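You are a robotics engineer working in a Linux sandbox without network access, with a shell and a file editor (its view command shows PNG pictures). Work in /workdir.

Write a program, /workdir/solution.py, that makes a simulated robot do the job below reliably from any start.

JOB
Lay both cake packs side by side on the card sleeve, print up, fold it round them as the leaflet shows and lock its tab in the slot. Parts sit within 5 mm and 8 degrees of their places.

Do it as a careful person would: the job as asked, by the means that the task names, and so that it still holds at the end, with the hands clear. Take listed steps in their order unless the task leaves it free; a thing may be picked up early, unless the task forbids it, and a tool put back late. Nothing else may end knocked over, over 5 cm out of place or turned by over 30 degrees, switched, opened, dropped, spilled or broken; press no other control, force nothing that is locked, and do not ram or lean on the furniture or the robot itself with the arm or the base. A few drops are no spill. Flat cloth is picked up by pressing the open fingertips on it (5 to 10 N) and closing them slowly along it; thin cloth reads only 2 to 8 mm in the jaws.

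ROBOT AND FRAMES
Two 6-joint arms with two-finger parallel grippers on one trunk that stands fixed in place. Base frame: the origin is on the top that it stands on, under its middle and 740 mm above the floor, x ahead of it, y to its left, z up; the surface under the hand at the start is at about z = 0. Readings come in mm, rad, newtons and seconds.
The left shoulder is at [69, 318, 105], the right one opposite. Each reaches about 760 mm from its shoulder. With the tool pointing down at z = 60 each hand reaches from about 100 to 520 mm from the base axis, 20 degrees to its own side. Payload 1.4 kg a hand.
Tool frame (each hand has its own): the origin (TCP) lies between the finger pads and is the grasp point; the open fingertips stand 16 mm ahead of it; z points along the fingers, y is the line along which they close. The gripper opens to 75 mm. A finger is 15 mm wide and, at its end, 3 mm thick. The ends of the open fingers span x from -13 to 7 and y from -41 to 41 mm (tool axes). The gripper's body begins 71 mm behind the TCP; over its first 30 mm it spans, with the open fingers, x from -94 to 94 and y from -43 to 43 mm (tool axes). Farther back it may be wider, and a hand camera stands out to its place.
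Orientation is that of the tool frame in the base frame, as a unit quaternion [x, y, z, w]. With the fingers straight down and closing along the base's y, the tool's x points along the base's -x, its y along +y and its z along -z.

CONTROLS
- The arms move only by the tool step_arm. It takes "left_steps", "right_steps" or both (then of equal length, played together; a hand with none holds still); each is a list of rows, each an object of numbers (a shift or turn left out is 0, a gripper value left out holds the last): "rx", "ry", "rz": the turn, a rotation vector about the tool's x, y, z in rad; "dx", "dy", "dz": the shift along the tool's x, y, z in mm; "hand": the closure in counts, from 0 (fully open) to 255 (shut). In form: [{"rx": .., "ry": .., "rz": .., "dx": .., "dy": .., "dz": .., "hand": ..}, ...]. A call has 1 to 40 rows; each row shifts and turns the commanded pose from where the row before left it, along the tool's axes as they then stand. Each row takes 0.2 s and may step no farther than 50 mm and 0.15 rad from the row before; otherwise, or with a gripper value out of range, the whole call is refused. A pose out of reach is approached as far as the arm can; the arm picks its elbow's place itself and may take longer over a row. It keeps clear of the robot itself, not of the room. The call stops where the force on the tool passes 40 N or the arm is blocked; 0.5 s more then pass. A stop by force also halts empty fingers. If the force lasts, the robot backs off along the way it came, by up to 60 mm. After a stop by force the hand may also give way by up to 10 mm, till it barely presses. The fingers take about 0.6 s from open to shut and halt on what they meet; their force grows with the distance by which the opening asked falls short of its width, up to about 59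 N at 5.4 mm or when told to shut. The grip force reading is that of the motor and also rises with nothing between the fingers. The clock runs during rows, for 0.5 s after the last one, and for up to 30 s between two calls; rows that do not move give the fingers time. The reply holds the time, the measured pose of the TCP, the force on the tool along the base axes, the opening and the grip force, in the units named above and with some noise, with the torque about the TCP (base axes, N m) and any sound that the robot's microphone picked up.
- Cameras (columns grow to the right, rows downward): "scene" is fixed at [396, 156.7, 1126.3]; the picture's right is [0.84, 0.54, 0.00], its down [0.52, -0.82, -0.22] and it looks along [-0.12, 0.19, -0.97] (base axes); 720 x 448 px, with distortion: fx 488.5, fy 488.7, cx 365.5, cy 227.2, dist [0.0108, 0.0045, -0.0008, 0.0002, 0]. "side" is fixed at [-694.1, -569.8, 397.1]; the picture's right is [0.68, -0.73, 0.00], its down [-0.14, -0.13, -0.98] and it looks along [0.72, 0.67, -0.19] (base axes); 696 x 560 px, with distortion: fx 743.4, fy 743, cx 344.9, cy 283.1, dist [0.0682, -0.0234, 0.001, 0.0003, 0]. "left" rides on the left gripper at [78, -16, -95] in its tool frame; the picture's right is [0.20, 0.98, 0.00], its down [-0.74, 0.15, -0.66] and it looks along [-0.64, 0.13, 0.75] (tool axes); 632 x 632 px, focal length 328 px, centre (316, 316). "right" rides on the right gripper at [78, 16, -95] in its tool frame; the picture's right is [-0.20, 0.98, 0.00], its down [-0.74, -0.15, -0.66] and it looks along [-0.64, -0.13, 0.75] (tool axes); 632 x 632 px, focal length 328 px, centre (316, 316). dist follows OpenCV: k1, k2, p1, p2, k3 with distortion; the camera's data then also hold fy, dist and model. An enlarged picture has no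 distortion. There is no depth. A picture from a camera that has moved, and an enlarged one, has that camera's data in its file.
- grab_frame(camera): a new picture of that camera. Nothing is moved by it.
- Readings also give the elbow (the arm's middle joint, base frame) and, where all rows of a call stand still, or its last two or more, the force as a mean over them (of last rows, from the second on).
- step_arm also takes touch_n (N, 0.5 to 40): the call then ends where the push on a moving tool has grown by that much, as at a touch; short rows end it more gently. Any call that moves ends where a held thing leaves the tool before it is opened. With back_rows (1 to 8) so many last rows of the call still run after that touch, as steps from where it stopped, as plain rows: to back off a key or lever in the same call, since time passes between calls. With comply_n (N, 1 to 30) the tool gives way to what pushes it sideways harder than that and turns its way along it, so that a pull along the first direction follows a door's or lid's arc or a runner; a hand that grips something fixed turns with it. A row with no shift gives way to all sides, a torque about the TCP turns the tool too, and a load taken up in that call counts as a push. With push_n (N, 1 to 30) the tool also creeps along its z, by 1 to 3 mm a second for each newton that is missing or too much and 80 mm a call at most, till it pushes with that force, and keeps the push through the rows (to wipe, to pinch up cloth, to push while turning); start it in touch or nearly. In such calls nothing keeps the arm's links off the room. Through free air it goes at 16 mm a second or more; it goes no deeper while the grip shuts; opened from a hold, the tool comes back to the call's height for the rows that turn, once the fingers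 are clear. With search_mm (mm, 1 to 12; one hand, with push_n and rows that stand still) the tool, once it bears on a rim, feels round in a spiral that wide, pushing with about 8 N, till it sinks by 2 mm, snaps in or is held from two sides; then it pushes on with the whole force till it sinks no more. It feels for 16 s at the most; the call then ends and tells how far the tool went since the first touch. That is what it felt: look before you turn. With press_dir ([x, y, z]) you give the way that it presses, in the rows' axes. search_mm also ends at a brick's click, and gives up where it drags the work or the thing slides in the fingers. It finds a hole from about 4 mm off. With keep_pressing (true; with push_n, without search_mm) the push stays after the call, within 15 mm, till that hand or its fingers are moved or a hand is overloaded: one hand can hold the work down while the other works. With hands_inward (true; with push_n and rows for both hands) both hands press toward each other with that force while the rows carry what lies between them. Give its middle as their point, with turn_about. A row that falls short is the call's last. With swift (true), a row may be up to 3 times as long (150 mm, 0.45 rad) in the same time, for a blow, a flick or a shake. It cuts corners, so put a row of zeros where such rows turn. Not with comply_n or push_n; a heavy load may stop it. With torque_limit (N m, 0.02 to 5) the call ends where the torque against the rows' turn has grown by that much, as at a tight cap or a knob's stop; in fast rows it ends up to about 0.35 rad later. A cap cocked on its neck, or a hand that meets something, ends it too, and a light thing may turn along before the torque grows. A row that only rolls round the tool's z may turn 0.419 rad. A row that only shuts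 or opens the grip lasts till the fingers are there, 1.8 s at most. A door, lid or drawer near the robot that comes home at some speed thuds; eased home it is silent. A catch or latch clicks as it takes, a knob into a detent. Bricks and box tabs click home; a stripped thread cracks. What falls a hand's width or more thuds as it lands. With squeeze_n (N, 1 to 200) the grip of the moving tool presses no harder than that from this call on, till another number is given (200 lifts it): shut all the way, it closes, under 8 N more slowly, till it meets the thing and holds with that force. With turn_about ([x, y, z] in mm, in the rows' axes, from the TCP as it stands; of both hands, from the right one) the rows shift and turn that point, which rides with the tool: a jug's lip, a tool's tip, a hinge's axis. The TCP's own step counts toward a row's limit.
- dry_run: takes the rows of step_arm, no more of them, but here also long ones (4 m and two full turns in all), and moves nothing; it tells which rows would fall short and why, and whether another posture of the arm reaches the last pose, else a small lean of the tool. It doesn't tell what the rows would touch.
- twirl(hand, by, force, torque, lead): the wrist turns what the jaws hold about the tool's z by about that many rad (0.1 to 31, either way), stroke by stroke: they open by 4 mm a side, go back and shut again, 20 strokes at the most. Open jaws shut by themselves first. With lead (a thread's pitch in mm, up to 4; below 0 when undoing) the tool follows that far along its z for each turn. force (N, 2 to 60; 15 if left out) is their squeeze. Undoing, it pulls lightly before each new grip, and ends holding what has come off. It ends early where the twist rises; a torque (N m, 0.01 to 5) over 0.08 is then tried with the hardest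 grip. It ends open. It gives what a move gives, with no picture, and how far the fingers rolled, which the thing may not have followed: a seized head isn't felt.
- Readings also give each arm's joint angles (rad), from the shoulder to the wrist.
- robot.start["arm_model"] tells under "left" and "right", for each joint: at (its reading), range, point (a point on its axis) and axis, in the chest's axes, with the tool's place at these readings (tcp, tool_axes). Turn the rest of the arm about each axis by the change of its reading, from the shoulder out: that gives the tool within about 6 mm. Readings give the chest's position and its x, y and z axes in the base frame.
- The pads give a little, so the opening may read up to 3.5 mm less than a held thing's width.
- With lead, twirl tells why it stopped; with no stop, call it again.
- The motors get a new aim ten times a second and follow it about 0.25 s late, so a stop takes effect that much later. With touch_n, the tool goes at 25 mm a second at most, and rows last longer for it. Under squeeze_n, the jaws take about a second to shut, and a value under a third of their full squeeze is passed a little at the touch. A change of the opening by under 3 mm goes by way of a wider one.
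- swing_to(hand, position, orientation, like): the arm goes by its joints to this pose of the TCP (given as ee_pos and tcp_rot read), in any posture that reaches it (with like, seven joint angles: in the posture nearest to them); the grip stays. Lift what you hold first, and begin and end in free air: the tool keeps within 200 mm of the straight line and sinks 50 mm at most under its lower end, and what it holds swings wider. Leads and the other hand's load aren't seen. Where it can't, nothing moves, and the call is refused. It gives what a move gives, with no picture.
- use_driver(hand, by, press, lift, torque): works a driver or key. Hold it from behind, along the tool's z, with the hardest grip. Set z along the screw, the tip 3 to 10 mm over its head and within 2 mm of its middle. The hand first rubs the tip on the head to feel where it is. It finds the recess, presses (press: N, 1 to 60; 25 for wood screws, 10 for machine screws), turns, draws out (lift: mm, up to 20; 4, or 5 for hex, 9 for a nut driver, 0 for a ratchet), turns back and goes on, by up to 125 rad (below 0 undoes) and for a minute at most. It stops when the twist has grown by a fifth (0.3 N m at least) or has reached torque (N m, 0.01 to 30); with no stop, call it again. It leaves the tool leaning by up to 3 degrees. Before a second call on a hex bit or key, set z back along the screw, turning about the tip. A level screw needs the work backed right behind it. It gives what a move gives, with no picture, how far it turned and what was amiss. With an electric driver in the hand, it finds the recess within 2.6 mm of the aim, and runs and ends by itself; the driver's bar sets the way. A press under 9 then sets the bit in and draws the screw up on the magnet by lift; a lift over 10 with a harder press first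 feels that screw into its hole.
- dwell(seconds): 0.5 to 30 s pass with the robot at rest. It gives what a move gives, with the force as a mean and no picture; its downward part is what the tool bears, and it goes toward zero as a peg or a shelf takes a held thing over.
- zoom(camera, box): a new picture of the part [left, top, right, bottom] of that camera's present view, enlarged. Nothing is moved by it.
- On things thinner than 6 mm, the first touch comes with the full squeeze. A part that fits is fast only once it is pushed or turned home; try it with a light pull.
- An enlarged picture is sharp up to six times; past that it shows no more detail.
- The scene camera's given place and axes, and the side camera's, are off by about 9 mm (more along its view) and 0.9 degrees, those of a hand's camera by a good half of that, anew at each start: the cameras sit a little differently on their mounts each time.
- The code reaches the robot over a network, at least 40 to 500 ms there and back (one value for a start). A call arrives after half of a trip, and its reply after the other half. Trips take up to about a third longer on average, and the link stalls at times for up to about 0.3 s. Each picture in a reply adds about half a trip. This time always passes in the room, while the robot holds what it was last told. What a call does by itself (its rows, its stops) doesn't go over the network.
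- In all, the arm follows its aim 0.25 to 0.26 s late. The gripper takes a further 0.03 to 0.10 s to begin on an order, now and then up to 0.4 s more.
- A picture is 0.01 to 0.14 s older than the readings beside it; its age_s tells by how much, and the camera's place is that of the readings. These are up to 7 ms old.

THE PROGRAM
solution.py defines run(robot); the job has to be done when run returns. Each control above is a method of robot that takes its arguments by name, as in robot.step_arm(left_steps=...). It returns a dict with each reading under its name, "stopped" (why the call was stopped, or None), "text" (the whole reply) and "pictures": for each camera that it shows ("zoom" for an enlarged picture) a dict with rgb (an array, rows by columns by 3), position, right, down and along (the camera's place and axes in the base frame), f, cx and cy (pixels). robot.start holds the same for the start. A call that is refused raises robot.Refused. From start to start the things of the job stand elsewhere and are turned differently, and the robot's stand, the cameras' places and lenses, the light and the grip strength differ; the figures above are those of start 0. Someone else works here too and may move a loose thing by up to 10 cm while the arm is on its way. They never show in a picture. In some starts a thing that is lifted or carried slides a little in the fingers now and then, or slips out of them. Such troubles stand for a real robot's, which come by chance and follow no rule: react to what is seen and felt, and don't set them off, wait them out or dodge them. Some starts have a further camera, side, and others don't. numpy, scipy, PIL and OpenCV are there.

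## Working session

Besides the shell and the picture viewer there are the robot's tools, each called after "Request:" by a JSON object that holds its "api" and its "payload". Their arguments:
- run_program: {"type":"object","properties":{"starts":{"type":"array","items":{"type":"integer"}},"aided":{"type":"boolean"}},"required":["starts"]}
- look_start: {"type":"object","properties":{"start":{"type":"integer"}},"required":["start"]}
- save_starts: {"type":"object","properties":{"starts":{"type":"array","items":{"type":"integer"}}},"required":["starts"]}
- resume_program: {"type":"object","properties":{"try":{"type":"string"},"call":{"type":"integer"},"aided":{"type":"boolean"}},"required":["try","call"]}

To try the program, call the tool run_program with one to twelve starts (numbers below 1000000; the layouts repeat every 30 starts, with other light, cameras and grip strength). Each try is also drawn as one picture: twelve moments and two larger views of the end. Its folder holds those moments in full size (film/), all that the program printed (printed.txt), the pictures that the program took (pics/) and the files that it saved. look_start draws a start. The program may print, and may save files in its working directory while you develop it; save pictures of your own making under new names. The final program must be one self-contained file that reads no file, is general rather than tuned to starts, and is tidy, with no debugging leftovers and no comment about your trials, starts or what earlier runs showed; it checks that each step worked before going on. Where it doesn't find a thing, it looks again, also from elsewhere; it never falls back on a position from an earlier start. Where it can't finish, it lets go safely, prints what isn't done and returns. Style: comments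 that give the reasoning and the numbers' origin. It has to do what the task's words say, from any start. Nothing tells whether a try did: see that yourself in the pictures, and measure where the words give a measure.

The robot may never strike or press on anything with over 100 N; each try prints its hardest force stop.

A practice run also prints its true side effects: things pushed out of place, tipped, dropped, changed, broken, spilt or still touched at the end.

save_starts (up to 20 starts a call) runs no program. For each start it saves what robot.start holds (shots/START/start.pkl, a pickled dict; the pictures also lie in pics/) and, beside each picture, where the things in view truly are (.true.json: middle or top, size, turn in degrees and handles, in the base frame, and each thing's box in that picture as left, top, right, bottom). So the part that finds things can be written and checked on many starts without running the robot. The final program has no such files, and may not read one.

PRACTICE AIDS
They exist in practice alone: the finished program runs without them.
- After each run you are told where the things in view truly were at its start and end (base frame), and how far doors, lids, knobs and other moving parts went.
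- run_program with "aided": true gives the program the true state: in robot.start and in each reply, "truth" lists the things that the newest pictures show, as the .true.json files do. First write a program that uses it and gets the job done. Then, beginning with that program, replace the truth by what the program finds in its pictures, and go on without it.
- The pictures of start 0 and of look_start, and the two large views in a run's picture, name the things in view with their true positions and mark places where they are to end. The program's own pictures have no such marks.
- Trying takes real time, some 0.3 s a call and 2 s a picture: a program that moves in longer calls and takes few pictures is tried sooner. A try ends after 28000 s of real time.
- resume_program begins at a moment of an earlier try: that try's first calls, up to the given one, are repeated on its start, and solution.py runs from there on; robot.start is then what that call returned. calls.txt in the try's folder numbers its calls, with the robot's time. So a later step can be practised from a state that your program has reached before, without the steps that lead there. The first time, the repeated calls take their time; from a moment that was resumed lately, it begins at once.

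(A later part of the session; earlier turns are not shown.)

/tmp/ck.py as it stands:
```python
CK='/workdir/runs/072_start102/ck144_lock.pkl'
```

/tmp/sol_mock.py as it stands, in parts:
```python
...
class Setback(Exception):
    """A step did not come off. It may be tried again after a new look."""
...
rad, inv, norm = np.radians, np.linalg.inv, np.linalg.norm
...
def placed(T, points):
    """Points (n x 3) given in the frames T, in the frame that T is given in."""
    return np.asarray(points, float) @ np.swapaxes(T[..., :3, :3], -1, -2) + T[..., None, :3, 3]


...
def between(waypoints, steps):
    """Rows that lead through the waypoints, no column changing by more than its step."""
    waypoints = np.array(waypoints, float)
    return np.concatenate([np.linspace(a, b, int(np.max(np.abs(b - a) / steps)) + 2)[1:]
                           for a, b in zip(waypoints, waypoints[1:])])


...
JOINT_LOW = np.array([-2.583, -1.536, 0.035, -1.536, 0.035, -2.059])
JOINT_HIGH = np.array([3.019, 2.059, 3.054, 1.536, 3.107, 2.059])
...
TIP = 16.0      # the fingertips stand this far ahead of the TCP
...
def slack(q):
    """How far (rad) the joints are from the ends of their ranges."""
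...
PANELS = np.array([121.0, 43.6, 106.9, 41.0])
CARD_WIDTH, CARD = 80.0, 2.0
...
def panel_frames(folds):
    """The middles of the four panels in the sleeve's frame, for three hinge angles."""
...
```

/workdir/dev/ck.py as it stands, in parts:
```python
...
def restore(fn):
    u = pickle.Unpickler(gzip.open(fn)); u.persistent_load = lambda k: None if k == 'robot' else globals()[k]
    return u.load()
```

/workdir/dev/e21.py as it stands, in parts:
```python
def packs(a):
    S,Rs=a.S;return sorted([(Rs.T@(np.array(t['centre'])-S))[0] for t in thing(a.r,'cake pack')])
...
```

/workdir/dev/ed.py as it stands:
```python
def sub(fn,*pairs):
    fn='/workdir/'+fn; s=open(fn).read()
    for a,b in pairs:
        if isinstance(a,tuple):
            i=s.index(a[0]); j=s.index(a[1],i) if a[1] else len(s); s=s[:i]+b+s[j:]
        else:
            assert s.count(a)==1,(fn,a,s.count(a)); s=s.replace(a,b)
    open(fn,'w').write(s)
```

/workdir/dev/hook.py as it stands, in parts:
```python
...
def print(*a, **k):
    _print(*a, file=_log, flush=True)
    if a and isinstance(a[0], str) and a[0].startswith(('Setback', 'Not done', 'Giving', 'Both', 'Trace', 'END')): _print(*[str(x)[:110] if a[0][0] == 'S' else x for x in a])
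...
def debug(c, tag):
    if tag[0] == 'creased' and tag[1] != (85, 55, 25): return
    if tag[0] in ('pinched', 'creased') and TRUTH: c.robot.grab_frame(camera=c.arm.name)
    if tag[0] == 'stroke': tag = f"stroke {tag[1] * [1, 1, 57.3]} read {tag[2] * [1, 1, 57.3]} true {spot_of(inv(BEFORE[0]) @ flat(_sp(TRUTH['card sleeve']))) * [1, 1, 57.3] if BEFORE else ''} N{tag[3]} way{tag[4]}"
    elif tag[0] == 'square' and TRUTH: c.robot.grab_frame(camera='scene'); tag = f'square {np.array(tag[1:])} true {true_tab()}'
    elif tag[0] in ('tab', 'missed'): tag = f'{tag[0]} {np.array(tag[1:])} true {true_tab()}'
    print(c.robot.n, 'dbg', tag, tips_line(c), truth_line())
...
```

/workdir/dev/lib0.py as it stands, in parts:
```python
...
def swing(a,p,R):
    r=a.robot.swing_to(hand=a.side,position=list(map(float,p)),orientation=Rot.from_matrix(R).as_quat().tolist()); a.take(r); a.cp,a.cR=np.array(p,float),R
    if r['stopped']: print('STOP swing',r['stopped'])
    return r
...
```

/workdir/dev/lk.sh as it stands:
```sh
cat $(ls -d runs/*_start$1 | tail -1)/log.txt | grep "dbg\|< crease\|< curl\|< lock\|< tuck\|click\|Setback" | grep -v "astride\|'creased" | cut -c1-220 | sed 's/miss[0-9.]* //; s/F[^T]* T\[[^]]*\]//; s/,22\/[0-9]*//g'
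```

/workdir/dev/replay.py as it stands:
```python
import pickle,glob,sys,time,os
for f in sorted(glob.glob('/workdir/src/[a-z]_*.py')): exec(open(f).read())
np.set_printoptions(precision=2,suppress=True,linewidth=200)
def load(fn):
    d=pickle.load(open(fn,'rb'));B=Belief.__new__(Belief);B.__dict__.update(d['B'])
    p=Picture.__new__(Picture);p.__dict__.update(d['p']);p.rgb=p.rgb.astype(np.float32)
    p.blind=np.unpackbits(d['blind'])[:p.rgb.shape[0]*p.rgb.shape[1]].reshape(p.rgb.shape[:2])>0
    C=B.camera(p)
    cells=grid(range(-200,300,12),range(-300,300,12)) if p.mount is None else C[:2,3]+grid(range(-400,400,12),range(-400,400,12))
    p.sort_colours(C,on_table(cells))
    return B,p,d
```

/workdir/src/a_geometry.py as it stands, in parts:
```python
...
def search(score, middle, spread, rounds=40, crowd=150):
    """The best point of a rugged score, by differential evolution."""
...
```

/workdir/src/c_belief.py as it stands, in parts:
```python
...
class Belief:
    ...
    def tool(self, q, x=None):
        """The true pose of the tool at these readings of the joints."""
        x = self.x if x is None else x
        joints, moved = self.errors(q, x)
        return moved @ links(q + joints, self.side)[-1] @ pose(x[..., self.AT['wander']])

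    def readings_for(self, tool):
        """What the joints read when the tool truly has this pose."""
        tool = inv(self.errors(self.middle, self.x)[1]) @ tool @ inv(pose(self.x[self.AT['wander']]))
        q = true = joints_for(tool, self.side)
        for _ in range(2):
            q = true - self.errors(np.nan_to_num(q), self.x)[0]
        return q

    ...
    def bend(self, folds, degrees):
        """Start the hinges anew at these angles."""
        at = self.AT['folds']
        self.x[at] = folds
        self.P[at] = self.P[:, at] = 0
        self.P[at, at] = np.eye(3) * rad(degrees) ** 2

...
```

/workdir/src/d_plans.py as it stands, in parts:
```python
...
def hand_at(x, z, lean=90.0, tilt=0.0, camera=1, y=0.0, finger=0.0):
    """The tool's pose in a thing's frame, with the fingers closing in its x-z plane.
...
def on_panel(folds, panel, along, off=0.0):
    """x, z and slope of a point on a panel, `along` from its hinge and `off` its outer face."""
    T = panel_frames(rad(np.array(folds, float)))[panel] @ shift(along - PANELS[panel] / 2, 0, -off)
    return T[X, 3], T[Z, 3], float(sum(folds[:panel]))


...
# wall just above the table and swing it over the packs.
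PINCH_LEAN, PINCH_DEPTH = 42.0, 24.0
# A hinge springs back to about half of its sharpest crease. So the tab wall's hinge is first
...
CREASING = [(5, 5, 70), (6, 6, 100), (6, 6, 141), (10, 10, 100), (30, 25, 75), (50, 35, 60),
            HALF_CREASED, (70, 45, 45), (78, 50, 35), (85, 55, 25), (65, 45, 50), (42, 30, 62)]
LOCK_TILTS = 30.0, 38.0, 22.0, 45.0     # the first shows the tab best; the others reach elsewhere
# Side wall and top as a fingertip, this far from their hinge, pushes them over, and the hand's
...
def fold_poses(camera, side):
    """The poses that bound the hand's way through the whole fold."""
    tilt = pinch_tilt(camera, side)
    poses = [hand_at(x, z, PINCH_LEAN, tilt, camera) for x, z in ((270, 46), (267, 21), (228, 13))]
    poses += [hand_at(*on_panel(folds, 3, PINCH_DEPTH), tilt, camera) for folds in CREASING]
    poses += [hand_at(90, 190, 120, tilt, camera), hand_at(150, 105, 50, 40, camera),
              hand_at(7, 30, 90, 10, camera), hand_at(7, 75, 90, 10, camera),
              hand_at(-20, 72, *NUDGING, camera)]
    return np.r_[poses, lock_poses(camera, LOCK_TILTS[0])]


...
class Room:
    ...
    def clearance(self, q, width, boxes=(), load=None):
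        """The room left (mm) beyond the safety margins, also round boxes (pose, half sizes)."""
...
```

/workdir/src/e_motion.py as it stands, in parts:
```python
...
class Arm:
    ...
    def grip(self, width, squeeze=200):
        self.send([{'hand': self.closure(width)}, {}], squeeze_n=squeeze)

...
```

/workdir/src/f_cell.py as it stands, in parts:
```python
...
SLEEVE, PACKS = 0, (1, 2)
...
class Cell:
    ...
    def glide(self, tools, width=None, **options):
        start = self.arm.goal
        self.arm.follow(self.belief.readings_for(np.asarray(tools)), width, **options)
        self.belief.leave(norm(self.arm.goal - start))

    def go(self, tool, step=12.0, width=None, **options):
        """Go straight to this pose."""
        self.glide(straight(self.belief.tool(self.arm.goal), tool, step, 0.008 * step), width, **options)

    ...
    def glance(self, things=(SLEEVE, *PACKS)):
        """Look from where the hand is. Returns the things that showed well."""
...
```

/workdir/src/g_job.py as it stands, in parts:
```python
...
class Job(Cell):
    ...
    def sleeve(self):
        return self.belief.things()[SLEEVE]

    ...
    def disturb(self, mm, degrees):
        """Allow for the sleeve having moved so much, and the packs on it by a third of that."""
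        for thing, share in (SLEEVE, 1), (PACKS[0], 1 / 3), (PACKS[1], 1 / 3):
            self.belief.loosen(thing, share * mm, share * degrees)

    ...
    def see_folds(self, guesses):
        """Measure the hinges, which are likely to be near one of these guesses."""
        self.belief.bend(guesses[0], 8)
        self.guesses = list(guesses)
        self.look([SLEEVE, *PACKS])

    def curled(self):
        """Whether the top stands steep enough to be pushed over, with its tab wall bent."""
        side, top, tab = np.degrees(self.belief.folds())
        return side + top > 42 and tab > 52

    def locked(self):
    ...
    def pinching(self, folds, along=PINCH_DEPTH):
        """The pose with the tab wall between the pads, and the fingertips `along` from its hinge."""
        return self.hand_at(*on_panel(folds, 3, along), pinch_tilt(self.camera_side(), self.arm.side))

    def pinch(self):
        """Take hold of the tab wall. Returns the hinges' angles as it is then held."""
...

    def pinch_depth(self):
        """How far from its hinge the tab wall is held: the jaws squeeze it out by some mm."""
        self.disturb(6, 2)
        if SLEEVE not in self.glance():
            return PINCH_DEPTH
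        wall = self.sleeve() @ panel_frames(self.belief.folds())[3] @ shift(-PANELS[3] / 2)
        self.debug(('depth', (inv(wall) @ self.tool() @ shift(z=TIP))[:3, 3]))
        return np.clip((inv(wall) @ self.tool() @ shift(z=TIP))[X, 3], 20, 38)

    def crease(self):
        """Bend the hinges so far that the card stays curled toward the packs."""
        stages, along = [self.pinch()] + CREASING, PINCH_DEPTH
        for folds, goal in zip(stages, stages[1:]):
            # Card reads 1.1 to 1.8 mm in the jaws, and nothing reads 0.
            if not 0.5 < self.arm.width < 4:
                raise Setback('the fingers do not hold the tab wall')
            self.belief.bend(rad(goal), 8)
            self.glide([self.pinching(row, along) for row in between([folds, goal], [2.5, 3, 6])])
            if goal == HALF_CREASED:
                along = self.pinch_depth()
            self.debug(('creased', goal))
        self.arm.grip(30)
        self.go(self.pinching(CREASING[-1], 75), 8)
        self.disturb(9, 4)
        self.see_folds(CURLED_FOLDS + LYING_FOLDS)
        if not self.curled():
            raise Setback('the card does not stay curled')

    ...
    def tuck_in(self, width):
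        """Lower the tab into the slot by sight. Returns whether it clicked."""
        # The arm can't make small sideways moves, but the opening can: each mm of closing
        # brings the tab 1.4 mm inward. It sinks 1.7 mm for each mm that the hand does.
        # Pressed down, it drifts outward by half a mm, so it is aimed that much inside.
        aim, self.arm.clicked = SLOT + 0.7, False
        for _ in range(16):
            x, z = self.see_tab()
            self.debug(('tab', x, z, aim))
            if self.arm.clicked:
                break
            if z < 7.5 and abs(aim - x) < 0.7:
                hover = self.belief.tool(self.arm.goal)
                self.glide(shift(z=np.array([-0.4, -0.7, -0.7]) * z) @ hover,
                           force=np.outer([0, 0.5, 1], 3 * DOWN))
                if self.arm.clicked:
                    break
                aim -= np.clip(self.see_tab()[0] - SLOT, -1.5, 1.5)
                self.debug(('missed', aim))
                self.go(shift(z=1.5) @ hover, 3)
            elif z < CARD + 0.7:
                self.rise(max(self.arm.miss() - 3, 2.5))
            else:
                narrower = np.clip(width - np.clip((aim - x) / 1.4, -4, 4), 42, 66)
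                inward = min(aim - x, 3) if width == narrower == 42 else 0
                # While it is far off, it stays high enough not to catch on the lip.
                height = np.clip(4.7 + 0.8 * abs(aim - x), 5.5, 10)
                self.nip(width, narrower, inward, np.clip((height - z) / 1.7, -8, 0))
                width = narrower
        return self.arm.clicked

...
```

```bash
cd /workdir; cat > dev/drag.py <<'EOF'
import sys,re,numpy as np
for d in sys.argv[1:]:
    L=open(d+'/log.txt').read().split('\n'); last=None; o=[]
    for l in L:
        m=re.search(r'T\[([^\]]*)\]( tilt\d+)? f\[([^\]]*)\]',l)
        if not m: continue
        T=np.array(m[1].split(),float)
        if 'square [0]' in l or 'square [1]' in l or '< tuck_in' in l or "'creased'" in l or "'depth'" in l:
            a=np.radians(T[2]); dd=T-last[0]; o.append(f"{last[1].replace(' ','') if 'square [0]' in l else ''} {dd[0]*np.cos(a)+dd[1]*np.sin(a):.0f}")
        last=T,m[3]
    print(d[-3:],' |'.join(o))
EOF
python3 dev/drag.py runs/074_* runs/077_*; python3 dev/presses.py runs/077_* | head -12; cat dev/ck.py | head -20; sed -n 128,182p src/a_geometry.py
```

```text
102 37,26,65 0 | 0 | 0
103 34,29,66 0 | 0 | 0
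104 40,25,66 -1 | 0 | 0
106 30,26,70 0 | 0 | 0
110 29,30,69 0 | 0 | 0
111 46,15,68 -8 | 0 | 0
112 31,30,68 0 | 0 | 0
113 27,36,69 0 | 0 | 0
114 40,26,68 0 | 0 | 0
115 36,28,66 0 | 0 | 0
116 34,30,65 0 | 0 | 0
117 30,33,66 0 | 0 | 0
120  0 | -1 |45,18,65 -3 | 0 | 0
132  0 | 0 |48,19,65 -1 | 0 | 0
133  0 | 1 |46,18,65 -4 | 0 | 0
134  0 |39,7,70 -55 |49,11,70 -17 | 0
135  0 | 0 |46,17,65 -3 | 0 | 0
136  0 | 1 |45,20,64 0 | 0 | 0
137  0 | 1 |46,20,64 0 | 0 | 1
138  0 | -1 |46,21,64 -1 | 0 | 1
139  0 | 0 |44,20,64 -1 | 0 | 0
140  0 | -1 |45,20,64 0 | 0 | 0
141  0 | -0 |47,16,62 -3 | 0 | 0
143  0 | 1 |45,19,64 -1 | 0 | 0
14 presses, missed 4.0 true-belief x 0.4214285714285723 0.20063674150268831
-49 -46.7 2 missed 0.0 drift [0.3 0.2] tab-side [-1.  0.]
-46.7 -46.3 1 missed 0.0 drift [-0.4  0. ] tab-side [0.]
-46.3 -45.9 8 missed 2.0 drift [-0.3  0.8] tab-side [ 1. -1.  0.  1. -1.  1.]
-45.9 -45.5 1 missed 1.0 drift [0. 0.] tab-side []
-45.5 -43 2 missed 1.0 drift [-1.   1.2] tab-side [-1.]
z 0 3.5 1 missed 0.0 dside [0.]
z 3.5 4.5 1 missed 1.0 dside [0.]
z 4.5 5.5 4 missed 2.0 dside [0. 1. 1. 0.]
z 5.5 6.5 2 missed 0.0 dside [1. 1.]
z 6.5 7.5 6 missed 1.0 dside [ 0.  0. -5.  3.  0.  0.]
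[[-45.2   5.4 -45.1   4.5  87.    1.  -44.9  88.    3. ]
exec(open('/workdir/dev/replay.py').read())
import gzip
def restore(fn):
    u = pickle.Unpickler(gzip.open(fn)); u.persistent_load = lambda k: None if k == 'robot' else globals()[k]
    return u.load()
TIP = 16.0      # the fingertips stand this far ahead of the TCP
OPEN = 75.0
DOWN = np.array([0.0, 0.0, -1.0])
STIFFNESS = np.array([100, 100, 100, 10, 10, 10])   # N m per rad that a joint trails its command


def arm_base(side):
    return np.array([60.0, 300.0 * side])


def links(q, side):
    """The frames of upper arm, forearm, wrist and tool."""
    q = np.moveaxis(q, -1, 0)
    upper = shift(*arm_base(side), 105) @ turn(Z, -side * q[0]) @ shift(20) @ turn(Y, q[1])
    fore = upper @ shift(z=264) @ turn(Y, q[2] - np.pi / 2)
    wrist = fore @ shift(245, 0, 60) @ turn(Y, q[3])
    tool = wrist @ shift(74) @ turn(Z, side * (q[4] - np.pi / 2)) @ turn(X, -side * q[5])
    return upper, fore, wrist, tool @ WRIST_TO_TOOL


def joints_for(tool, side):
    """The joint angles, elbow up, for a pose of the tool; nan where it is out of reach."""
    T = shift(*-arm_base(side), -105) @ tool @ inv(WRIST_TO_TOOL)
    swing = np.arctan2(T[..., Y, 3], T[..., X, 3])
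    T = turn(Z, -swing) @ T
    yaw = np.arcsin(np.clip(T[..., Y, X], -1, 1))
    pitch = wrapped(np.arctan2(-T[..., Z, X], T[..., X, X]) - np.pi / 2) + np.pi / 2
    rest = turn(Z, -yaw) @ turn(Y, -pitch) @ T
    roll = np.arctan2(rest[..., Z, Y], rest[..., Y, Y])
    out, up = T[..., X, 3] - 20 - 74 * np.cos(pitch), T[..., Z, 3] + 74 * np.sin(pitch)
    a, b, c = 264, np.hypot(245, 60), np.hypot(out, up)
    with np.errstate(invalid='ignore'):
        shoulder = np.arctan2(out, up) - np.arccos((a * a + c * c - b * b) / (2 * a * c))
        elbow = np.arccos((c * c - a * a - b * b) / (2 * a * b)) + np.arctan2(60, 245)
    return np.stack([-side * swing, shoulder, elbow, pitch - shoulder - elbow + np.pi / 2,
                     np.pi / 2 + side * yaw, -side * roll], -1)


def bearing(q, side, force):
    """How far the command has to be ahead of a posture for the fingertips to push with a force."""
    near = q[..., None, :] + np.r_[np.zeros((1, 6)), 1e-4 * np.eye(6)]
    tips = placed(links(near, side)[-1], [[0, 0, TIP]])[..., 0, :] / 1000
    levers = (tips[..., 1:, :] - tips[..., :1, :]) / 1e-4
    return (levers * np.asarray(force)[..., None, :]).sum(-1) / STIFFNESS


def slack(q):
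    """How far (rad) the joints are from the ends of their ranges."""
    room = np.minimum(q - JOINT_LOW, JOINT_HIGH - q)
    # A nearly stretched elbow turns small errors of reach into large ones of angle.
    room[..., 2] -= 0.6 * (q[..., 2] < np.pi / 2)
    # joints_for holds only with the wrist in front of the base's axis and not bent over backwards.
    shoulder, fore, pitch = np.moveaxis(np.cumsum(q[..., 1:4], -1), -1, 0)
    out = 20 + 264 * np.sin(shoulder) + 245 * np.sin(fore) - 60 * np.cos(fore) + 74 * np.sin(pitch)
    return np.nan_to_num(np.min([room.min(-1), (out - 50) / 400, pitch - 0.5], 0), nan=-9.0)
```

```bash
cd /workdir; cat > /tmp/t3.py <<'EOF'
exec(open('/workdir/dev/ck.py').read())
for d in sorted(glob.glob('runs/077_*')):
    c=restore(sorted(glob.glob(d+'/ck*_lock.pkl'))[0])
    o=[]
    for last in (85,55,25),(82,62,21):
      for along in (24,31,38):
        q=c.belief.readings_for(np.array([c.pinching(f,along) for f in CREASING[7:9]+[last]]))
        r=np.minimum(q-JOINT_LOW,JOINT_HIGH-q)
        o.append('%.2f(%d) %3.0f'%(slack(q).min(), np.nan_to_num(r[-1],nan=-9).argmin(), c.room.clearance(q,2).min()))
    print(d[-3:],' | '.join(o))
print(JOINT_LOW,JOINT_HIGH)
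EOF
python3 /tmp/t3.py; grep -B1 -A3 "^17[345] " runs/077_start134/calls.txt | cut -c1-200 | head; grep -h "Setback" -B3 runs/075_start21[358]/printed.txt | head -20
```

```text
120 0.11(4)  27 | 0.10(4)  26 | 0.10(4)  22 | 0.11(4)  26 | 0.10(4)  23 | 0.10(4)  16
132 0.16(4)  30 | 0.15(4)  23 | 0.14(4)  15 | 0.16(4)  24 | 0.15(4)  17 | 0.14(4)  10
133 0.25(4)  31 | 0.24(4)  26 | 0.23(4)  22 | 0.25(4)  27 | 0.24(4)  23 | 0.23(4)  19
134 0.08(3)  15 | 0.01(3) -12 | -0.06(3) -39 | 0.08(3)  14 | 0.01(3) -13 | -0.06(3) -39
135 0.20(4)  12 | 0.20(4)  10 | 0.19(4)   8 | 0.20(4)  10 | 0.19(4)   8 | 0.19(4)   6
136 0.21(4)  36 | 0.20(4)  29 | 0.19(4)  23 | 0.21(4)  30 | 0.20(4)  24 | 0.19(4)  17
137 0.17(4)  41 | 0.16(4)  34 | 0.15(4)  27 | 0.16(4)  35 | 0.16(4)  28 | 0.15(4)  21
138 0.18(4)  38 | 0.18(4)  30 | 0.17(4)  22 | 0.18(4)  35 | 0.17(4)  27 | 0.17(4)  19
139 0.19(4)  54 | 0.12(3)  34 | 0.05(3)   5 | 0.19(4)  52 | 0.12(3)  33 | 0.05(3)   5
140 0.13(4)  14 | 0.12(4)   6 | 0.12(4)  -2 | 0.13(4)   8 | 0.12(4)  -0 | 0.12(4)  -8
141 0.12(4)  31 | 0.12(4)  28 | 0.13(4)  24 | 0.12(4)  28 | 0.12(4)  24 | 0.13(4)  21
143 0.21(4)  66 | 0.20(4)  59 | 0.19(4)  51 | 0.20(4)  60 | 0.20(4)  53 | 0.19(4)  46
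[-2.58 -1.54  0.04 -1.54  0.04 -2.06] [3.02 2.06 3.05 1.54 3.11 2.06]
172 369.6 s step_arm
173 369.6 s grab_frame
174 371.6 s step_arm
175 373.0 s step_arm
176 374.2 s step_arm
177 376.0 s step_arm
178 381.1 s step_arm
Setback: left hand out of reach, approached as far as the arm can: row 4 (row 4: joint 4 at its end (1 is at the shoulder); short by 8.0 mm and 0.0 rad)
--
Setback: right hand out of reach, approached as far as the arm can: row 17 (row 17: the arm would meet the robot's body; short by 12.0 mm and 0.035 rad)
--
Setback: the hand cannot reach that far
```

```bash
cd /workdir; python3 dev/presses.py runs/06[2-9]_* runs/07[0-7]_* | cut -c1-100; bash dev/lk.sh 143 | grep -v "pinched\|depth" | cut -c1-150 | tail -24
```

```text
70 presses, missed 11.0 true-belief x 0.21714285714285728 1.0685064915333835
-49 -46.7 19 missed 5.0 drift [-0.3  0.6] tab-side [-1.  1.  0.  0.  0. -1.  0. -1. -1. -1.  0.  0. 
-46.7 -46.3 17 missed 1.0 drift [-0.4  0.6] tab-side [-2.  0.  0.  2.  1.  0.  1.  1.  0. -1.  0.  0
-46.3 -45.9 18 missed 2.0 drift [-0.4  0.9] tab-side [-2.  2.  1. -1.  0.  2.  0.  0.  1. -2.  1. -1
-45.9 -45.5 7 missed 1.0 drift [-0.6  0.4] tab-side [1. 0. 0. 1. 1. 0.]
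-45.5 -43 9 missed 2.0 drift [-0.9  0.8] tab-side [ 1.  1.  0. -1.  0.  2. -1.]
z 0 3.5 16 missed 0.0 dside [0. 0. 0. 0. 1. 0. 0. 0. 0. 1. 0. 0. 0. 0. 1. 0.]
z 3.5 4.5 13 missed 2.0 dside [ 1.  1. -1.  0.  1.  0.  0.  0.  0.  0.  0.  1.  0.]
z 4.5 5.5 23 missed 7.0 dside [ 0.  0.  0.  0.  1.  1.  0.  0.  1.  1. -1.  1.  0.  1.  0.  0. -7.  
  1.  0.  1.  1.  0.]
z 5.5 6.5 10 missed 1.0 dside [1. 0. 0. 0. 1. 1. 1. 1. 1. 1.]
z 6.5 7.5 8 missed 1.0 dside [ 1.  1.  0.  0. -5.  3.  0.  0.]
[[-46.8   5.4 -46.4   4.9  84.    1.  -47.2  84.    0. ]
 [-46.5   4.6 -48.1   6.5  88.    1.  -48.7  88.   -2. ]
 [-46.9   6.  -55.    7.3  88.    1.  -55.5  88.  -12. ]
 [-46.8   5.1 -46.5   4.2  83.    1.  -48.   82.   -1. ]
 [-46.8   4.3 -46.9   3.6  84.    1.  -47.9  84.   -1. ]
 [-46.8   5.3 -46.5   4.7  89.    1.  -48.   82.   -1. ]
 [-45.3   4.5 -44.8   4.   82.    1.  -44.9  83.    3. ]
 [-45.2   5.4 -45.1   4.5  87.    1.  -44.9  88.    3. ]
 [-45.6   6.5 -44.9   5.9  85.    1.  -44.9  85.    3. ]
 [-46.2   4.8 -45.5   4.3  86.    1.  -45.6  86.    2. ]
 [-46.1   4.  -45.5   3.7  86.    1.  -44.9  86.    3. ]]
238 dbg square [  2.  -20.6] true [110.6 162.5] B[-44.5   0.3  20.3] A[24.2  0.2 50.1] w74.9  f[45, 19, 64] P(-19.2,-1.2) P(33.0,0.1)
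245 dbg square [0] true [-76.5  25.7] B[-1.2 -0.5 56.6] A[-1.2 -0.5 56.6] w0.0  f[98, 72, 64] P(-20.6,-1.5) P(29.4,0.2)
248 dbg square [1] true [-76.1  22.2] B[-61.1  -2.5  73.8] A[ 3.1 -1.7 57.5] w66.2  f[98, 74, 64] P(-20.6,-1.5) P(29.4,0.2)
254 dbg tab [-53.6  10.6 -45.8] true [-54.7  10.5] B[-56.5   1.7  24.4] A[-7.9  1.3 54.7] w57.2  f[93, 82, 87] P(-20.6,-1.5) P(29.4,0.2)
256 dbg tab [-51.8  11.2 -45.8] true [-51.5  10.7] B[-53.4   1.2  24.4] A[-9.4  0.8 55. ] w53.6  f[90, 85, 88] P(-20.6,-1.5) P(29.4,0.2)
258 dbg tab [-50.3   8.9 -45.8] true [-49.9   8.6] B[-52.5   1.7  23.8] A[-13.9   1.2  54. ] w49.0  f[90, 86, 90] P(-21.1,-2.3) P(28.8,-0.7)
261 dbg tab [-66.2  12.  -45.8] true [-65.6  11.7] B[-66.8   3.6  24.1] A[-32.4   2.6  54.7] w46.1  f[93, 83, 71] P(-17.0,-1.6) P(33.0,0.1)
263 dbg tab [-61.9   9.7 -45.8] true [-61.    9.2] B[-62.    3.5  22.9] A[-33.2   2.8  53.6] w42.1  f[92, 84, 76] P(-17.0,-1.6) P(33.0,0.1)
265 dbg tab [-61.7   8.6 -45.8] true [-60.9   7.8] B[-62.4   2.7  22.3] A[-33.6   1.6  53.1] w42.1  f[92, 85, 76] P(-17.5,-2.4) P(33.0,0.1)
267 dbg tab [-58.2   6.5 -45.8] true [-57.6   5.6] B[-59.1   2.9  21. ] A[-30.4   2.1  51.7] w42.1  f[89, 89, 76] P(-17.0,-1.6) P(33.0,0.1)
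269 dbg tab [-55.3   8.1 -45.8] true [-54.9   6.9] B[-56.3   4.1  22.3] A[-27.5   3.4  53. ] w42.1  f[87, 90, 79] P(-17.0,-1.6) P(33.0,0.1)
271 dbg tab [-51.5   7.3 -45.8] true [-50.8   6.3] B[-53.    3.5  21.7] A[-24.3   2.8  52.6] w42.1  f[85, 93, 82] P(-17.0,-1.6) P(33.0,0.1)
273 dbg tab [-48.9   7.2 -45.8] true [-48.3   6.6] B[-51.    3.2  22.2] A[-22.3   2.6  53. ] w42.1  f[85, 92, 86] P(-17.8,-1.0) P(32.2,0.7)
275 dbg tab [-46.8   6.7 -45.8] true [-46.4   6.2] B[-49.8   2.8  21.7] A[-21.1   2.3  52.5] w42.1  f[86, 92, 88] P(-18.4,-1.8) P(31.6,-0.2)
277 dbg tab [-46.2   4.8 -45.8] true [-45.5   4.3] B[-49.1   3.3  20.6] A[-20.4   2.8  51.5] w42.1  f[86, 92, 89] P(-18.4,-1.8) P(31.6,-0.2)
279 dbg missed [-46.7] true [-45.   2.] B[-48.9   3.4  17.5] A[-20.    2.5  48.1] w42.1  f[86, 93, 88] P(-17.8,-1.0) P(32.2,0.7)
281 dbg tab [-46.1   4.  -46.7] true [-45.5   3.7] B[-49.1   2.4  21.5] A[-20.3   1.6  52.1] w42.1  f[86, 93, 88] P(-17.8,-1.0) P(32.2,0.7)
283 dbg missed [-48.2] true [-44.3   2. ] B[-48.1   2.7  17.6] A[-19.2   1.7  48.2] w42.1  f[86, 93, 89] P(-17.8,-1.0) P(32.2,0.7)
285 dbg tab [-44.    2.9 -48.2] true [-43.4   2.7] B[-47.5   3.8  20.5] A[-18.7   2.8  51.3] w42.1  f[86, 93, 91] P(-17.8,-1.0) P(32.2,0.7)
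287 dbg tab [-47.5   7.9 -48.2] true [-46.9   7.6] B[-49.4   2.3  22.9] A[-16.5   1.7  53.7] w45.0  f[85, 91, 88] P(-17.8,-1.0) P(32.2,0.7)
289 dbg tab [-47.6   6.1 -48.2] true [-47.    5.9] B[-49.5   2.6  21.5] A[-16.3   1.7  51.8] w45.0  f[85, 92, 87] P(-17.8,-1.0) P(32.2,0.7)
    290 heard: click
290 < tuck_in B[-50.1   4.1  16.6] A[-16.7   3.3  46.8] w45.0  f[86, 94, 86] P(-17.8,-1.0) P(32.2,0.7)
294 < lock B[-70.4  48.2  70.5] A[-18.7   3.8 101.5] w74.9  f[86, 94, 86] P(-17.8,-1.0) P(32.2,0.7)
```

```bash
cd /workdir; cat > /tmp/e.py <<'EOF'
import sys; sys.path.insert(0,'/workdir/dev')
from ed import sub
sub('src/d_plans.py',
(("PINCH_LEAN, PINCH_DEPTH = 42.0, 24.0","LOCK_TILTS = "),
"""PINCH_LEAN = 42.0
# The fingertips go this near to the tab wall's hinge. The shutting jaws squeeze some card out.
PINCH_DEPTH, HELD_DEPTH = 24.0, 31.0
# A hinge springs back to about half of its sharpest crease. So the tab wall's hinge is first
# bent far past square; then the side wall is stood up and the top begun. These are the three
# hinges' angles, whose sum is the hand's lean: 165 degrees at the most.
TAB_CREASING = [(5, 5, 70), (6, 6, 100), (6, 6, 141), (10, 10, 100), (30, 25, 75), (50, 35, 60),
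                (60, 40, 55)]
WALL_CREASING = [(60, 40, 55), (70, 45, 45), (78, 52, 33), (82, 62, 21), (65, 45, 50), (42, 30, 62)]
"""),
("""    poses += [hand_at(*on_panel(folds, 3, PINCH_DEPTH), tilt, camera) for folds in CREASING]
""","""    poses += [hand_at(*on_panel(folds, 3, PINCH_DEPTH), tilt, camera) for folds in TAB_CREASING]
    poses += [hand_at(*on_panel(folds, 3, HELD_DEPTH), tilt, camera) for folds in WALL_CREASING[1:]]
"""))
sub('src/g_job.py',
(("    def pinch_depth(self):","        self.disturb(9, 4)\n        self.see_folds(CURLED"),
'''    def swing(self, stages, along):
        """Swing the tab wall, held `along` from its hinge, through these angles of the hinges."""
        for folds, goal in zip(stages, stages[1:]):
            # Card reads 1.1 to 1.8 mm in the jaws, and nothing reads 0.
            if not 0.5 < self.arm.width < 4:
                raise Setback('the fingers do not hold the tab wall')
            self.belief.bend(rad(goal), 8)
            self.glide([self.pinching(row, along) for row in between([folds, goal], [2.5, 3, 6])])
            self.debug(('creased', goal))

    def held_depth(self):
        """How far from its hinge the tab wall is held; less if the hand would lack room."""
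        self.disturb(6, 2)
        along = HELD_DEPTH
        # The camera may be looking past the table's edge here, and then tells nothing.
        with suppress(Setback):
            if SLEEVE in self.glance():
                wall = self.sleeve() @ panel_frames(self.belief.folds())[3]
                along = placed(inv(wall) @ self.tool(), [[0, 0, TIP]])[0, X] + PANELS[3] / 2
        depths = np.linspace(np.clip(along, 22, 38), 20, 8)
        tools = np.array([[self.pinching(row, depth) for row in WALL_CREASING] for depth in depths])
        room = self.room.clearance(self.belief.readings_for(tools), CARD).min(-1)
        self.debug(('depth', round(along), room.round()))
        return depths[np.minimum(room, -3).argmax()]

    def crease(self):
        """Bend the hinges so far that the card stays curled toward the packs."""
        self.swing([self.pinch(), *TAB_CREASING], PINCH_DEPTH)
        # The side wall is short, so each mm of error in the depth costs it a degree of crease.
        self.swing(WALL_CREASING, self.held_depth())
        self.arm.grip(30)
        self.go(self.pinching(WALL_CREASING[-1], 75), 8)
'''),
("""        return side + top > 42 and tab > 52
""","""        # With the top's hinge less creased, the push would slide the sleeve instead of bending it.
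        return side + top > 42 and top > 13 and tab > 52
"""),
("SLOT + 0.7, False\n        for _ in range(16):","SLOT + 0.5, False\n        for _ in range(24):"),
("if z < 7.5 and abs(aim - x) < 0.7:","if z < 6.7 and abs(aim - x) < 0.7:"),
("np.clip(4.7 + 0.8 * abs(aim - x), 5.5, 10)","np.clip(4.5 + 0.8 * abs(aim - x), 5, 10)"))
sub('dev/hook.py',("tag[1] != (85, 55, 25)","tag[1] != WALL_CREASING[3]"))
EOF
python3 /tmp/e.py; grep -n "CREASING" src/*.py | cut -c1-120; cat dev/t_plan.py | head -40
```

```text
src/d_plans.py:30:TAB_CREASING = [(5, 5, 70), (6, 6, 100), (6, 6, 141), (10, 10, 100), (30, 25, 75), (50, 35, 60),
src/d_plans.py:32:WALL_CREASING = [(60, 40, 55), (70, 45, 45), (78, 52, 33), (82, 62, 21), (65, 45, 50), (42, 30, 62)]
src/d_plans.py:57:    poses += [hand_at(*on_panel(folds, 3, PINCH_DEPTH), tilt, camera) for folds in TAB_CREASING]
src/d_plans.py:58:    poses += [hand_at(*on_panel(folds, 3, HELD_DEPTH), tilt, camera) for folds in WALL_CREASING[1:]]
src/g_job.py:339:        tools = np.array([[self.pinching(row, depth) for row in WALL_CREASING] for depth in depths])
src/g_job.py:346:        self.swing([self.pinch(), *TAB_CREASING], PINCH_DEPTH)
src/g_job.py:348:        self.swing(WALL_CREASING, self.held_depth())
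src/g_job.py:350:        self.go(self.pinching(WALL_CREASING[-1], 75), 8)
exec(open('/workdir/dev/mock.py').read().split("def mock")[0])
def cell(s):
    r=Fake(); r.start=pickle.load(open(f'/workdir/shots/{s}/start.pkl','rb'))
    job=Job(r); sp=lambda t:np.r_[t['centre'][:2],rad(t['yaw'])]
    T=truth(s); P=[t for t in T if t['name']=='cake pack']; S=[t for t in T if t['name']=='card sleeve']
    if len(P)!=2 or not S: return None
    for i,t in enumerate(S[:1]+P): job.belief.put(i,flat(sp(t)))
    job.standing=np.mean([t['centre'][:2] for t in S[:1]+P],0)
    job.lost=set(); job.margin=14; job.doubted=set(); job.measure_room(); job.slides=Slides(job.room)
    return job
def draw(job,path,aside,s):
    im=np.full((420,420,3),255,'B'); sd=job.arm.side
    px=lambda P:np.int32(np.c_[210-(P[:,1]*sd-330)*.4,330-P[:,0]*.4])
    G=grid(range(-250,850,5),range(-200,880,5))*[1,sd]; u=px(G[job.room.table.inside(G).min(-1)>0]); u=u[((u>=0)&(u<419)).all(1)]
    for d in (0,1):
        for e in (0,1): im[u[:,1]+d,u[:,0]+e]=(200,225,235)
    def poly(T,xy,c,w=1): cv2.polylines(im,[px(placed(T,on_table(np.array(xy,float))))],True,c,w)
    R=lambda a,b,c,d:[[a,c],[b,c],[b,d],[a,d]]
    poly(flat(job.leaflet),R(-210,210,0,193),(0,0,0),2); poly(shift(*job.room.base),R(-36,36,-100,100),(0,0,0),2); cv2.circle(im,tuple(px(np.zeros((1,2)))[0]),18,(0,0,0),2)
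    for p in path[::2]: poly(flat(p),R(-60,252,-40,40),(170,200,170))
    for p,c in (path[0],(0,150,0)),(path[-1],(200,0,0)): poly(flat(p),R(-60,252,-40,40),c,2); poly(flat(p),R(-60,60,-40,40),c,1)
    for p in job.belief.spots()[1:]: poly(flat(p),R(-60,60,-25,25),(0,160,230),2)
    for i,p in aside: poly(flat(p),R(-60,60,-25,25),(0,0,230),2)
    cv2.imwrite(f'/workdir/view/plan{s:02d}.png',im)
if __name__=='__main__':
  for s in map(int,sys.argv[1:]):
    job=cell(s)
    if not job: print(s,'no truth'); continue
    sl,*pk=job.belief.spots(); t0=time.process_time()
    try: path,aside,*_=job.slides.plan(sl,pk)
    except Setback as e: print(s,e); continue
    b=job.room.base; f=job.room.folding_room(path[[0,-1]])[0]
    print(s,'room',f.clip(-99),'len %.0f'%Slides.apart(path[1:],path[:-1]).sum(),'park',[('%.0f'%norm(p[:2]-b),'%.0f'%(job.arm.side*np.degrees(np.arctan2(*(p[:2]-b)[::-1])))) for i,p in aside],'%.1fs'%(time.process_time()-t0),flush=True)
    draw(job,path,aside,s)
```

```bash
cd /workdir; nproc; (time (for s in $(seq 0 29); do echo $s; done | xargs -P 4 -n 2 python3 dev/t_plan.py)) 2>&1 | sort -n | cut -c1-70 | paste - - | cut -c1-150
```

```text
2
	0 room [-76.  17.] len 328 park [('440', '20')] 2.0s
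real	1m32.506s	sys	0m9.003s
user	2m52.111s	1 room [-35.  10.] len 729 park [('480', '8')] 1.7s
2 room [-46.  34.] len 545 park [('480', '32')] 2.5s	3 room [-24.  37.] len 1036 park [] 1.0s
4 room [-14.  40.] len 803 park [('460', '0')] 1.9s	5 room [-99.  41.] len 657 park [('260', '-72')] 2.0s
6 room [-38.  15.] len 493 park [('440', '20'), ('440', '4')] 5.3s	7 room [-19.  37.] len 721 park [('360', '4')] 2.7s
8 room [-99.  41.] len 696 park [('460', '4')] 2.6s	9 room [-35.  34.] len 314 park [('440', '16'), ('500', '36')] 5.3s
10 room [-18.  27.] len 758 park [('460', '12')] 3.8s	11 room [-18.  33.] len 570 park [('380', '4')] 1.8s
12 room [-13.   5.] len 715 park [('540', '40')] 1.7s	13 room [-11.  32.] len 841 park [] 1.8s
14 room [-16.  38.] len 915 park [('460', '-20')] 4.7s	15 there is no way to bring the sleeve to a place with room for foldin
16 room [-16.  30.] len 527 park [('440', '32')] 1.8s	17 room [-78.  40.] len 806 park [('400', '-80')] 4.3s
18 room [-85.  42.] len 503 park [('440', '4')] 1.9s	19 room [-34.  44.] len 835 park [('300', '132'), ('340', '-60')] 5.0s
20 room [-12.  15.] len 498 park [('460', '12')] 1.5s	21 room [-20.  20.] len 817 park [('420', '36')] 1.7s
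22 room [-14.  44.] len 565 park [('280', '-20')] 6.4s	23 room [-12.  43.] len 1101 park [] 1.0s
24 room [-16.  47.] len 1167 park [] 4.1s	25 room [-29. -10.] len 719 park [('440', '24'), ('300', '-64')] 4.6s
26 room [-55.  16.] len 565 park [('460', '12')] 1.6s	27 room [-99.  18.] len 120 park [] 0.9s
28 room [-39.  35.] len 566 park [('440', '16')] 1.8s	29 room [-99.  20.] len 616 park [('280', '-12')] 1.3s
```

```bash
cd /workdir; cp src/d_plans.py /tmp/d_new.py; sed -i 's/^PINCH_DEPTH, HELD_DEPTH = 24.0, 31.0/PINCH_DEPTH, HELD_DEPTH = 24.0, 24.0/; s/(78, 52, 33), (82, 62, 21)/(78, 50, 35), (85, 55, 25)/' src/d_plans.py; echo 12 15 25 1 20 6 | xargs -P 2 -n 3 python3 dev/t_plan.py | cut -c1-70; cp /tmp/d_new.py src/d_plans.py; sed -n 262,345p src/d_plans.py; grep -h "^plan" runs/077_start135/log.txt runs/074_start115/log.txt runs/077_start132/log.txt | cut -c1-110 | awk 'NR%3==1'
```

```text
1 room [-35.  14.] len 720 park [('480', '8')] 1.8s
12 room [-13.  13.] len 708 park [('540', '40')] 1.7s
20 room [-12.  28.] len 486 park [('460', '12')] 1.5s
15 room [-23.   5.] len 525 park [('560', '44')] 1.6s
25 room [-29.  15.] len 1109 park [('360', '8')] 3.3s
6 room [-38.  15.] len 493 park [('440', '20'), ('440', '4')] 5.1s
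AMPLE = 40.0    # mm of room for the fold; more is of no use


def sleeve_to_pack(sleeves, packs):
    """The gap between the flat sleeve and a pack; the two arrays of spots broadcast."""
    P = placed(shift(-SLEEVE_MIDDLE) @ inv(flat(sleeves)) @ flat(packs), on_table(PACK_OUTLINE))
    return box_distance(P[..., :2], [np.ptp(SLEEVE_ENDS) / 2, CARD_WIDTH / 2]).min(-1)


class Slides:
    """The ways that the flat sleeve can be slid over the table, on a lattice of its spots."""
    STEP, TURNS = 24, 24

    def __init__(self, room):
        self.room = room
        steps = np.arange(-22, 23)
        cells = grid(steps, steps, range(self.TURNS))
        middles = np.c_[room.base + cells[:, :2] * self.STEP, cells[:, 2] * 2 * np.pi / self.TURNS]
        spots = spot_of(flat(middles) @ shift(-SLEEVE_MIDDLE))
        free = self.lying_room(spots)
        keep = np.flatnonzero(free > -25)
        pressed = np.zeros(len(keep), bool)
        for press in presses([95, 0, 165], range(0, 360, 90), [10, 30]):
            pressed[~pressed] = room.pressing_room(flat(spots[keep[~pressed]]) @ press, 62, 7 * DOWN) > 4
        keep = keep[pressed]
        self.spots, cells = spots[keep], cells[keep].astype(int)
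        # Tight places are dear rather than forbidden, as the sleeve may start in one.
        self.toll = (1 + np.maximum(15 - free[keep], 0) ** 2 / 50
                     + 2 * (room.robot_room(self.spots, SLEEVE_OUTLINE) < 0))
        self.folding = room.folding_room(self.spots)[0]
        number = {tuple(cell): i for i, cell in enumerate(cells.tolist())}
        pairs = [(i, number.get((x + a, y + b, (t + c) % self.TURNS)))
                 for a, b, c in grid(*[(-1, 0, 1)] * 3).astype(int).tolist()[:13]
                 for (x, y, t), i in number.items()]
        self.first, self.second = np.array([pair for pair in pairs if pair[1] is not None]).T
        self.length = self.apart(self.spots[self.first], self.spots[self.second])

    def lying_room(self, spots):
        # The card lies steady as long as its middle third is on the table.
        outline = np.r_[[[20, 0], [170, 0]], SLEEVE_OUTLINE]
        return self.room.lying_room(spots, outline, slice(0, 2))

    @staticmethod
    def apart(a, b):
        ends = [[x, 0, 0] for x in SLEEVE_ENDS]
        return np.sqrt(((placed(flat(a), ends) - placed(flat(b), ends)) ** 2).sum(-1).mean(-1))

    @staticmethod
    def cramp(room, gap):
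        """How many mm of sliding it is worth to avoid a spot with this room and gap to the packs."""
        return (1.2 * np.maximum(AMPLE - room, 0) ** 2 + 20 * np.maximum(15 - room, 0) ** 2
                + 20 * np.maximum(25 - gap, 0))

    def best(self, sleeve, packs):
        """The cost and the spots of the best slide past these packs to a good folding spot."""
        gap = np.min([sleeve_to_pack(self.spots, pack) for pack in packs]
                     + [np.full(len(self.spots), 99)], 0)
        toll = self.toll + np.maximum(20 - gap, 0) ** 2 / 25
        open_ = np.minimum(gap[self.first], gap[self.second]) > 0
        weights = self.length * (toll[self.first] + toll[self.second]) / 2
        ways = coo_matrix((weights[open_], (self.first[open_], self.second[open_])), (len(gap),) * 2)
        start = np.argmin(self.apart(self.spots, sleeve) + 2 * toll + 99 * (gap <= 0))
        cost, before = dijkstra(ways, directed=False, indices=start, return_predecessors=True)
        cost += self.cramp(self.folding, gap)
        cost[self.folding < 0] = np.inf
        path = [cost.argmin()]
        while before[path[-1]] >= 0:
            path.append(before[path[-1]])
        return cost.min(), np.r_[[sleeve], self.spots[path[::-1]]]

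    def roomiest(self, spot, packs):
        """The best spot for folding between this point of the lattice and its neighbours."""
        def score(spots):
            gap = np.min([sleeve_to_pack(spots, pack) for pack in packs], 0)
            # A slide ends some degrees off its aim, so the room has to last to both sides.
            near = flat(spots) @ shift(SLEEVE_MIDDLE) @ turn(Z, rad([[-4], [0], [4]])) @ shift(-SLEEVE_MIDDLE)
            room = self.room.folding_room(spot_of(near).reshape(-1, 3))[0].reshape(3, -1)
            return -self.cramp(room.clip(-5), gap).mean(0) - 2 * self.apart(spots, spot)
        return search(score, spot, [8, 8, 0.08], 12, 32)[0]

    def parking(self, pack, other, path):
        """The cost (mm of sliding) and the spot for setting a pack down off the sleeve's path."""
        room = self.room
        radius, angle, skew = grid(np.arange(200, 600, 20), rad(np.arange(-180, 180, 4)),
plan [225.5 340. ] -158.0 -> [438.8 566.9] 128.0 room [-24.5   3.8] cam 1.0 len 544 aside [(1, array([598.7, 3
plan [381.  488.3] 170.0 -> [438.8 566.9] 128.0 room [-21.9   3.8] cam 1.0 len 245 aside []
plan [129.3 182.1] -168.0 -> [348.9 455.9] 120.0 room [-27.6  11.1] cam 1.0 len 772 aside [(1, array([480.2, 4
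plan [225.1 239.8] -147.0 -> [348.9 455.9] 120.0 room [-17.5  11.1] cam 1.0 len 621 aside []
plan [364.1 400. ] -164.0 -> [348.9 455.9] 120.0 room [-75.1  11.1] cam 1.0 len 329 aside []
plan [370.6 471.2] 134.0 -> [348.9 455.9] 120.0 room [-41.5  11.1] cam 1.0 len 119 aside []
plan [214.9 216.6] -155.0 -> [338.2 416.5] 111.0 room [-20.1  20. ] cam 1.0 len 617 aside [(0, array([205.4,  
plan [306.5 345.3] -137.0 -> [336.8 427. ] 112.0 room [-13.9  14.2] cam 1.0 len 465 aside []
plan [388.2 441.3] 162.0 -> [334.1 424.6] 112.0 room [-126.8   14.4] cam 1.0 len 182 aside []
plan [339.9 426.5] 112.0 -> [338.2 416.5] 111.0 room [16.9 20. ] cam 1.0 len 66 aside []
```

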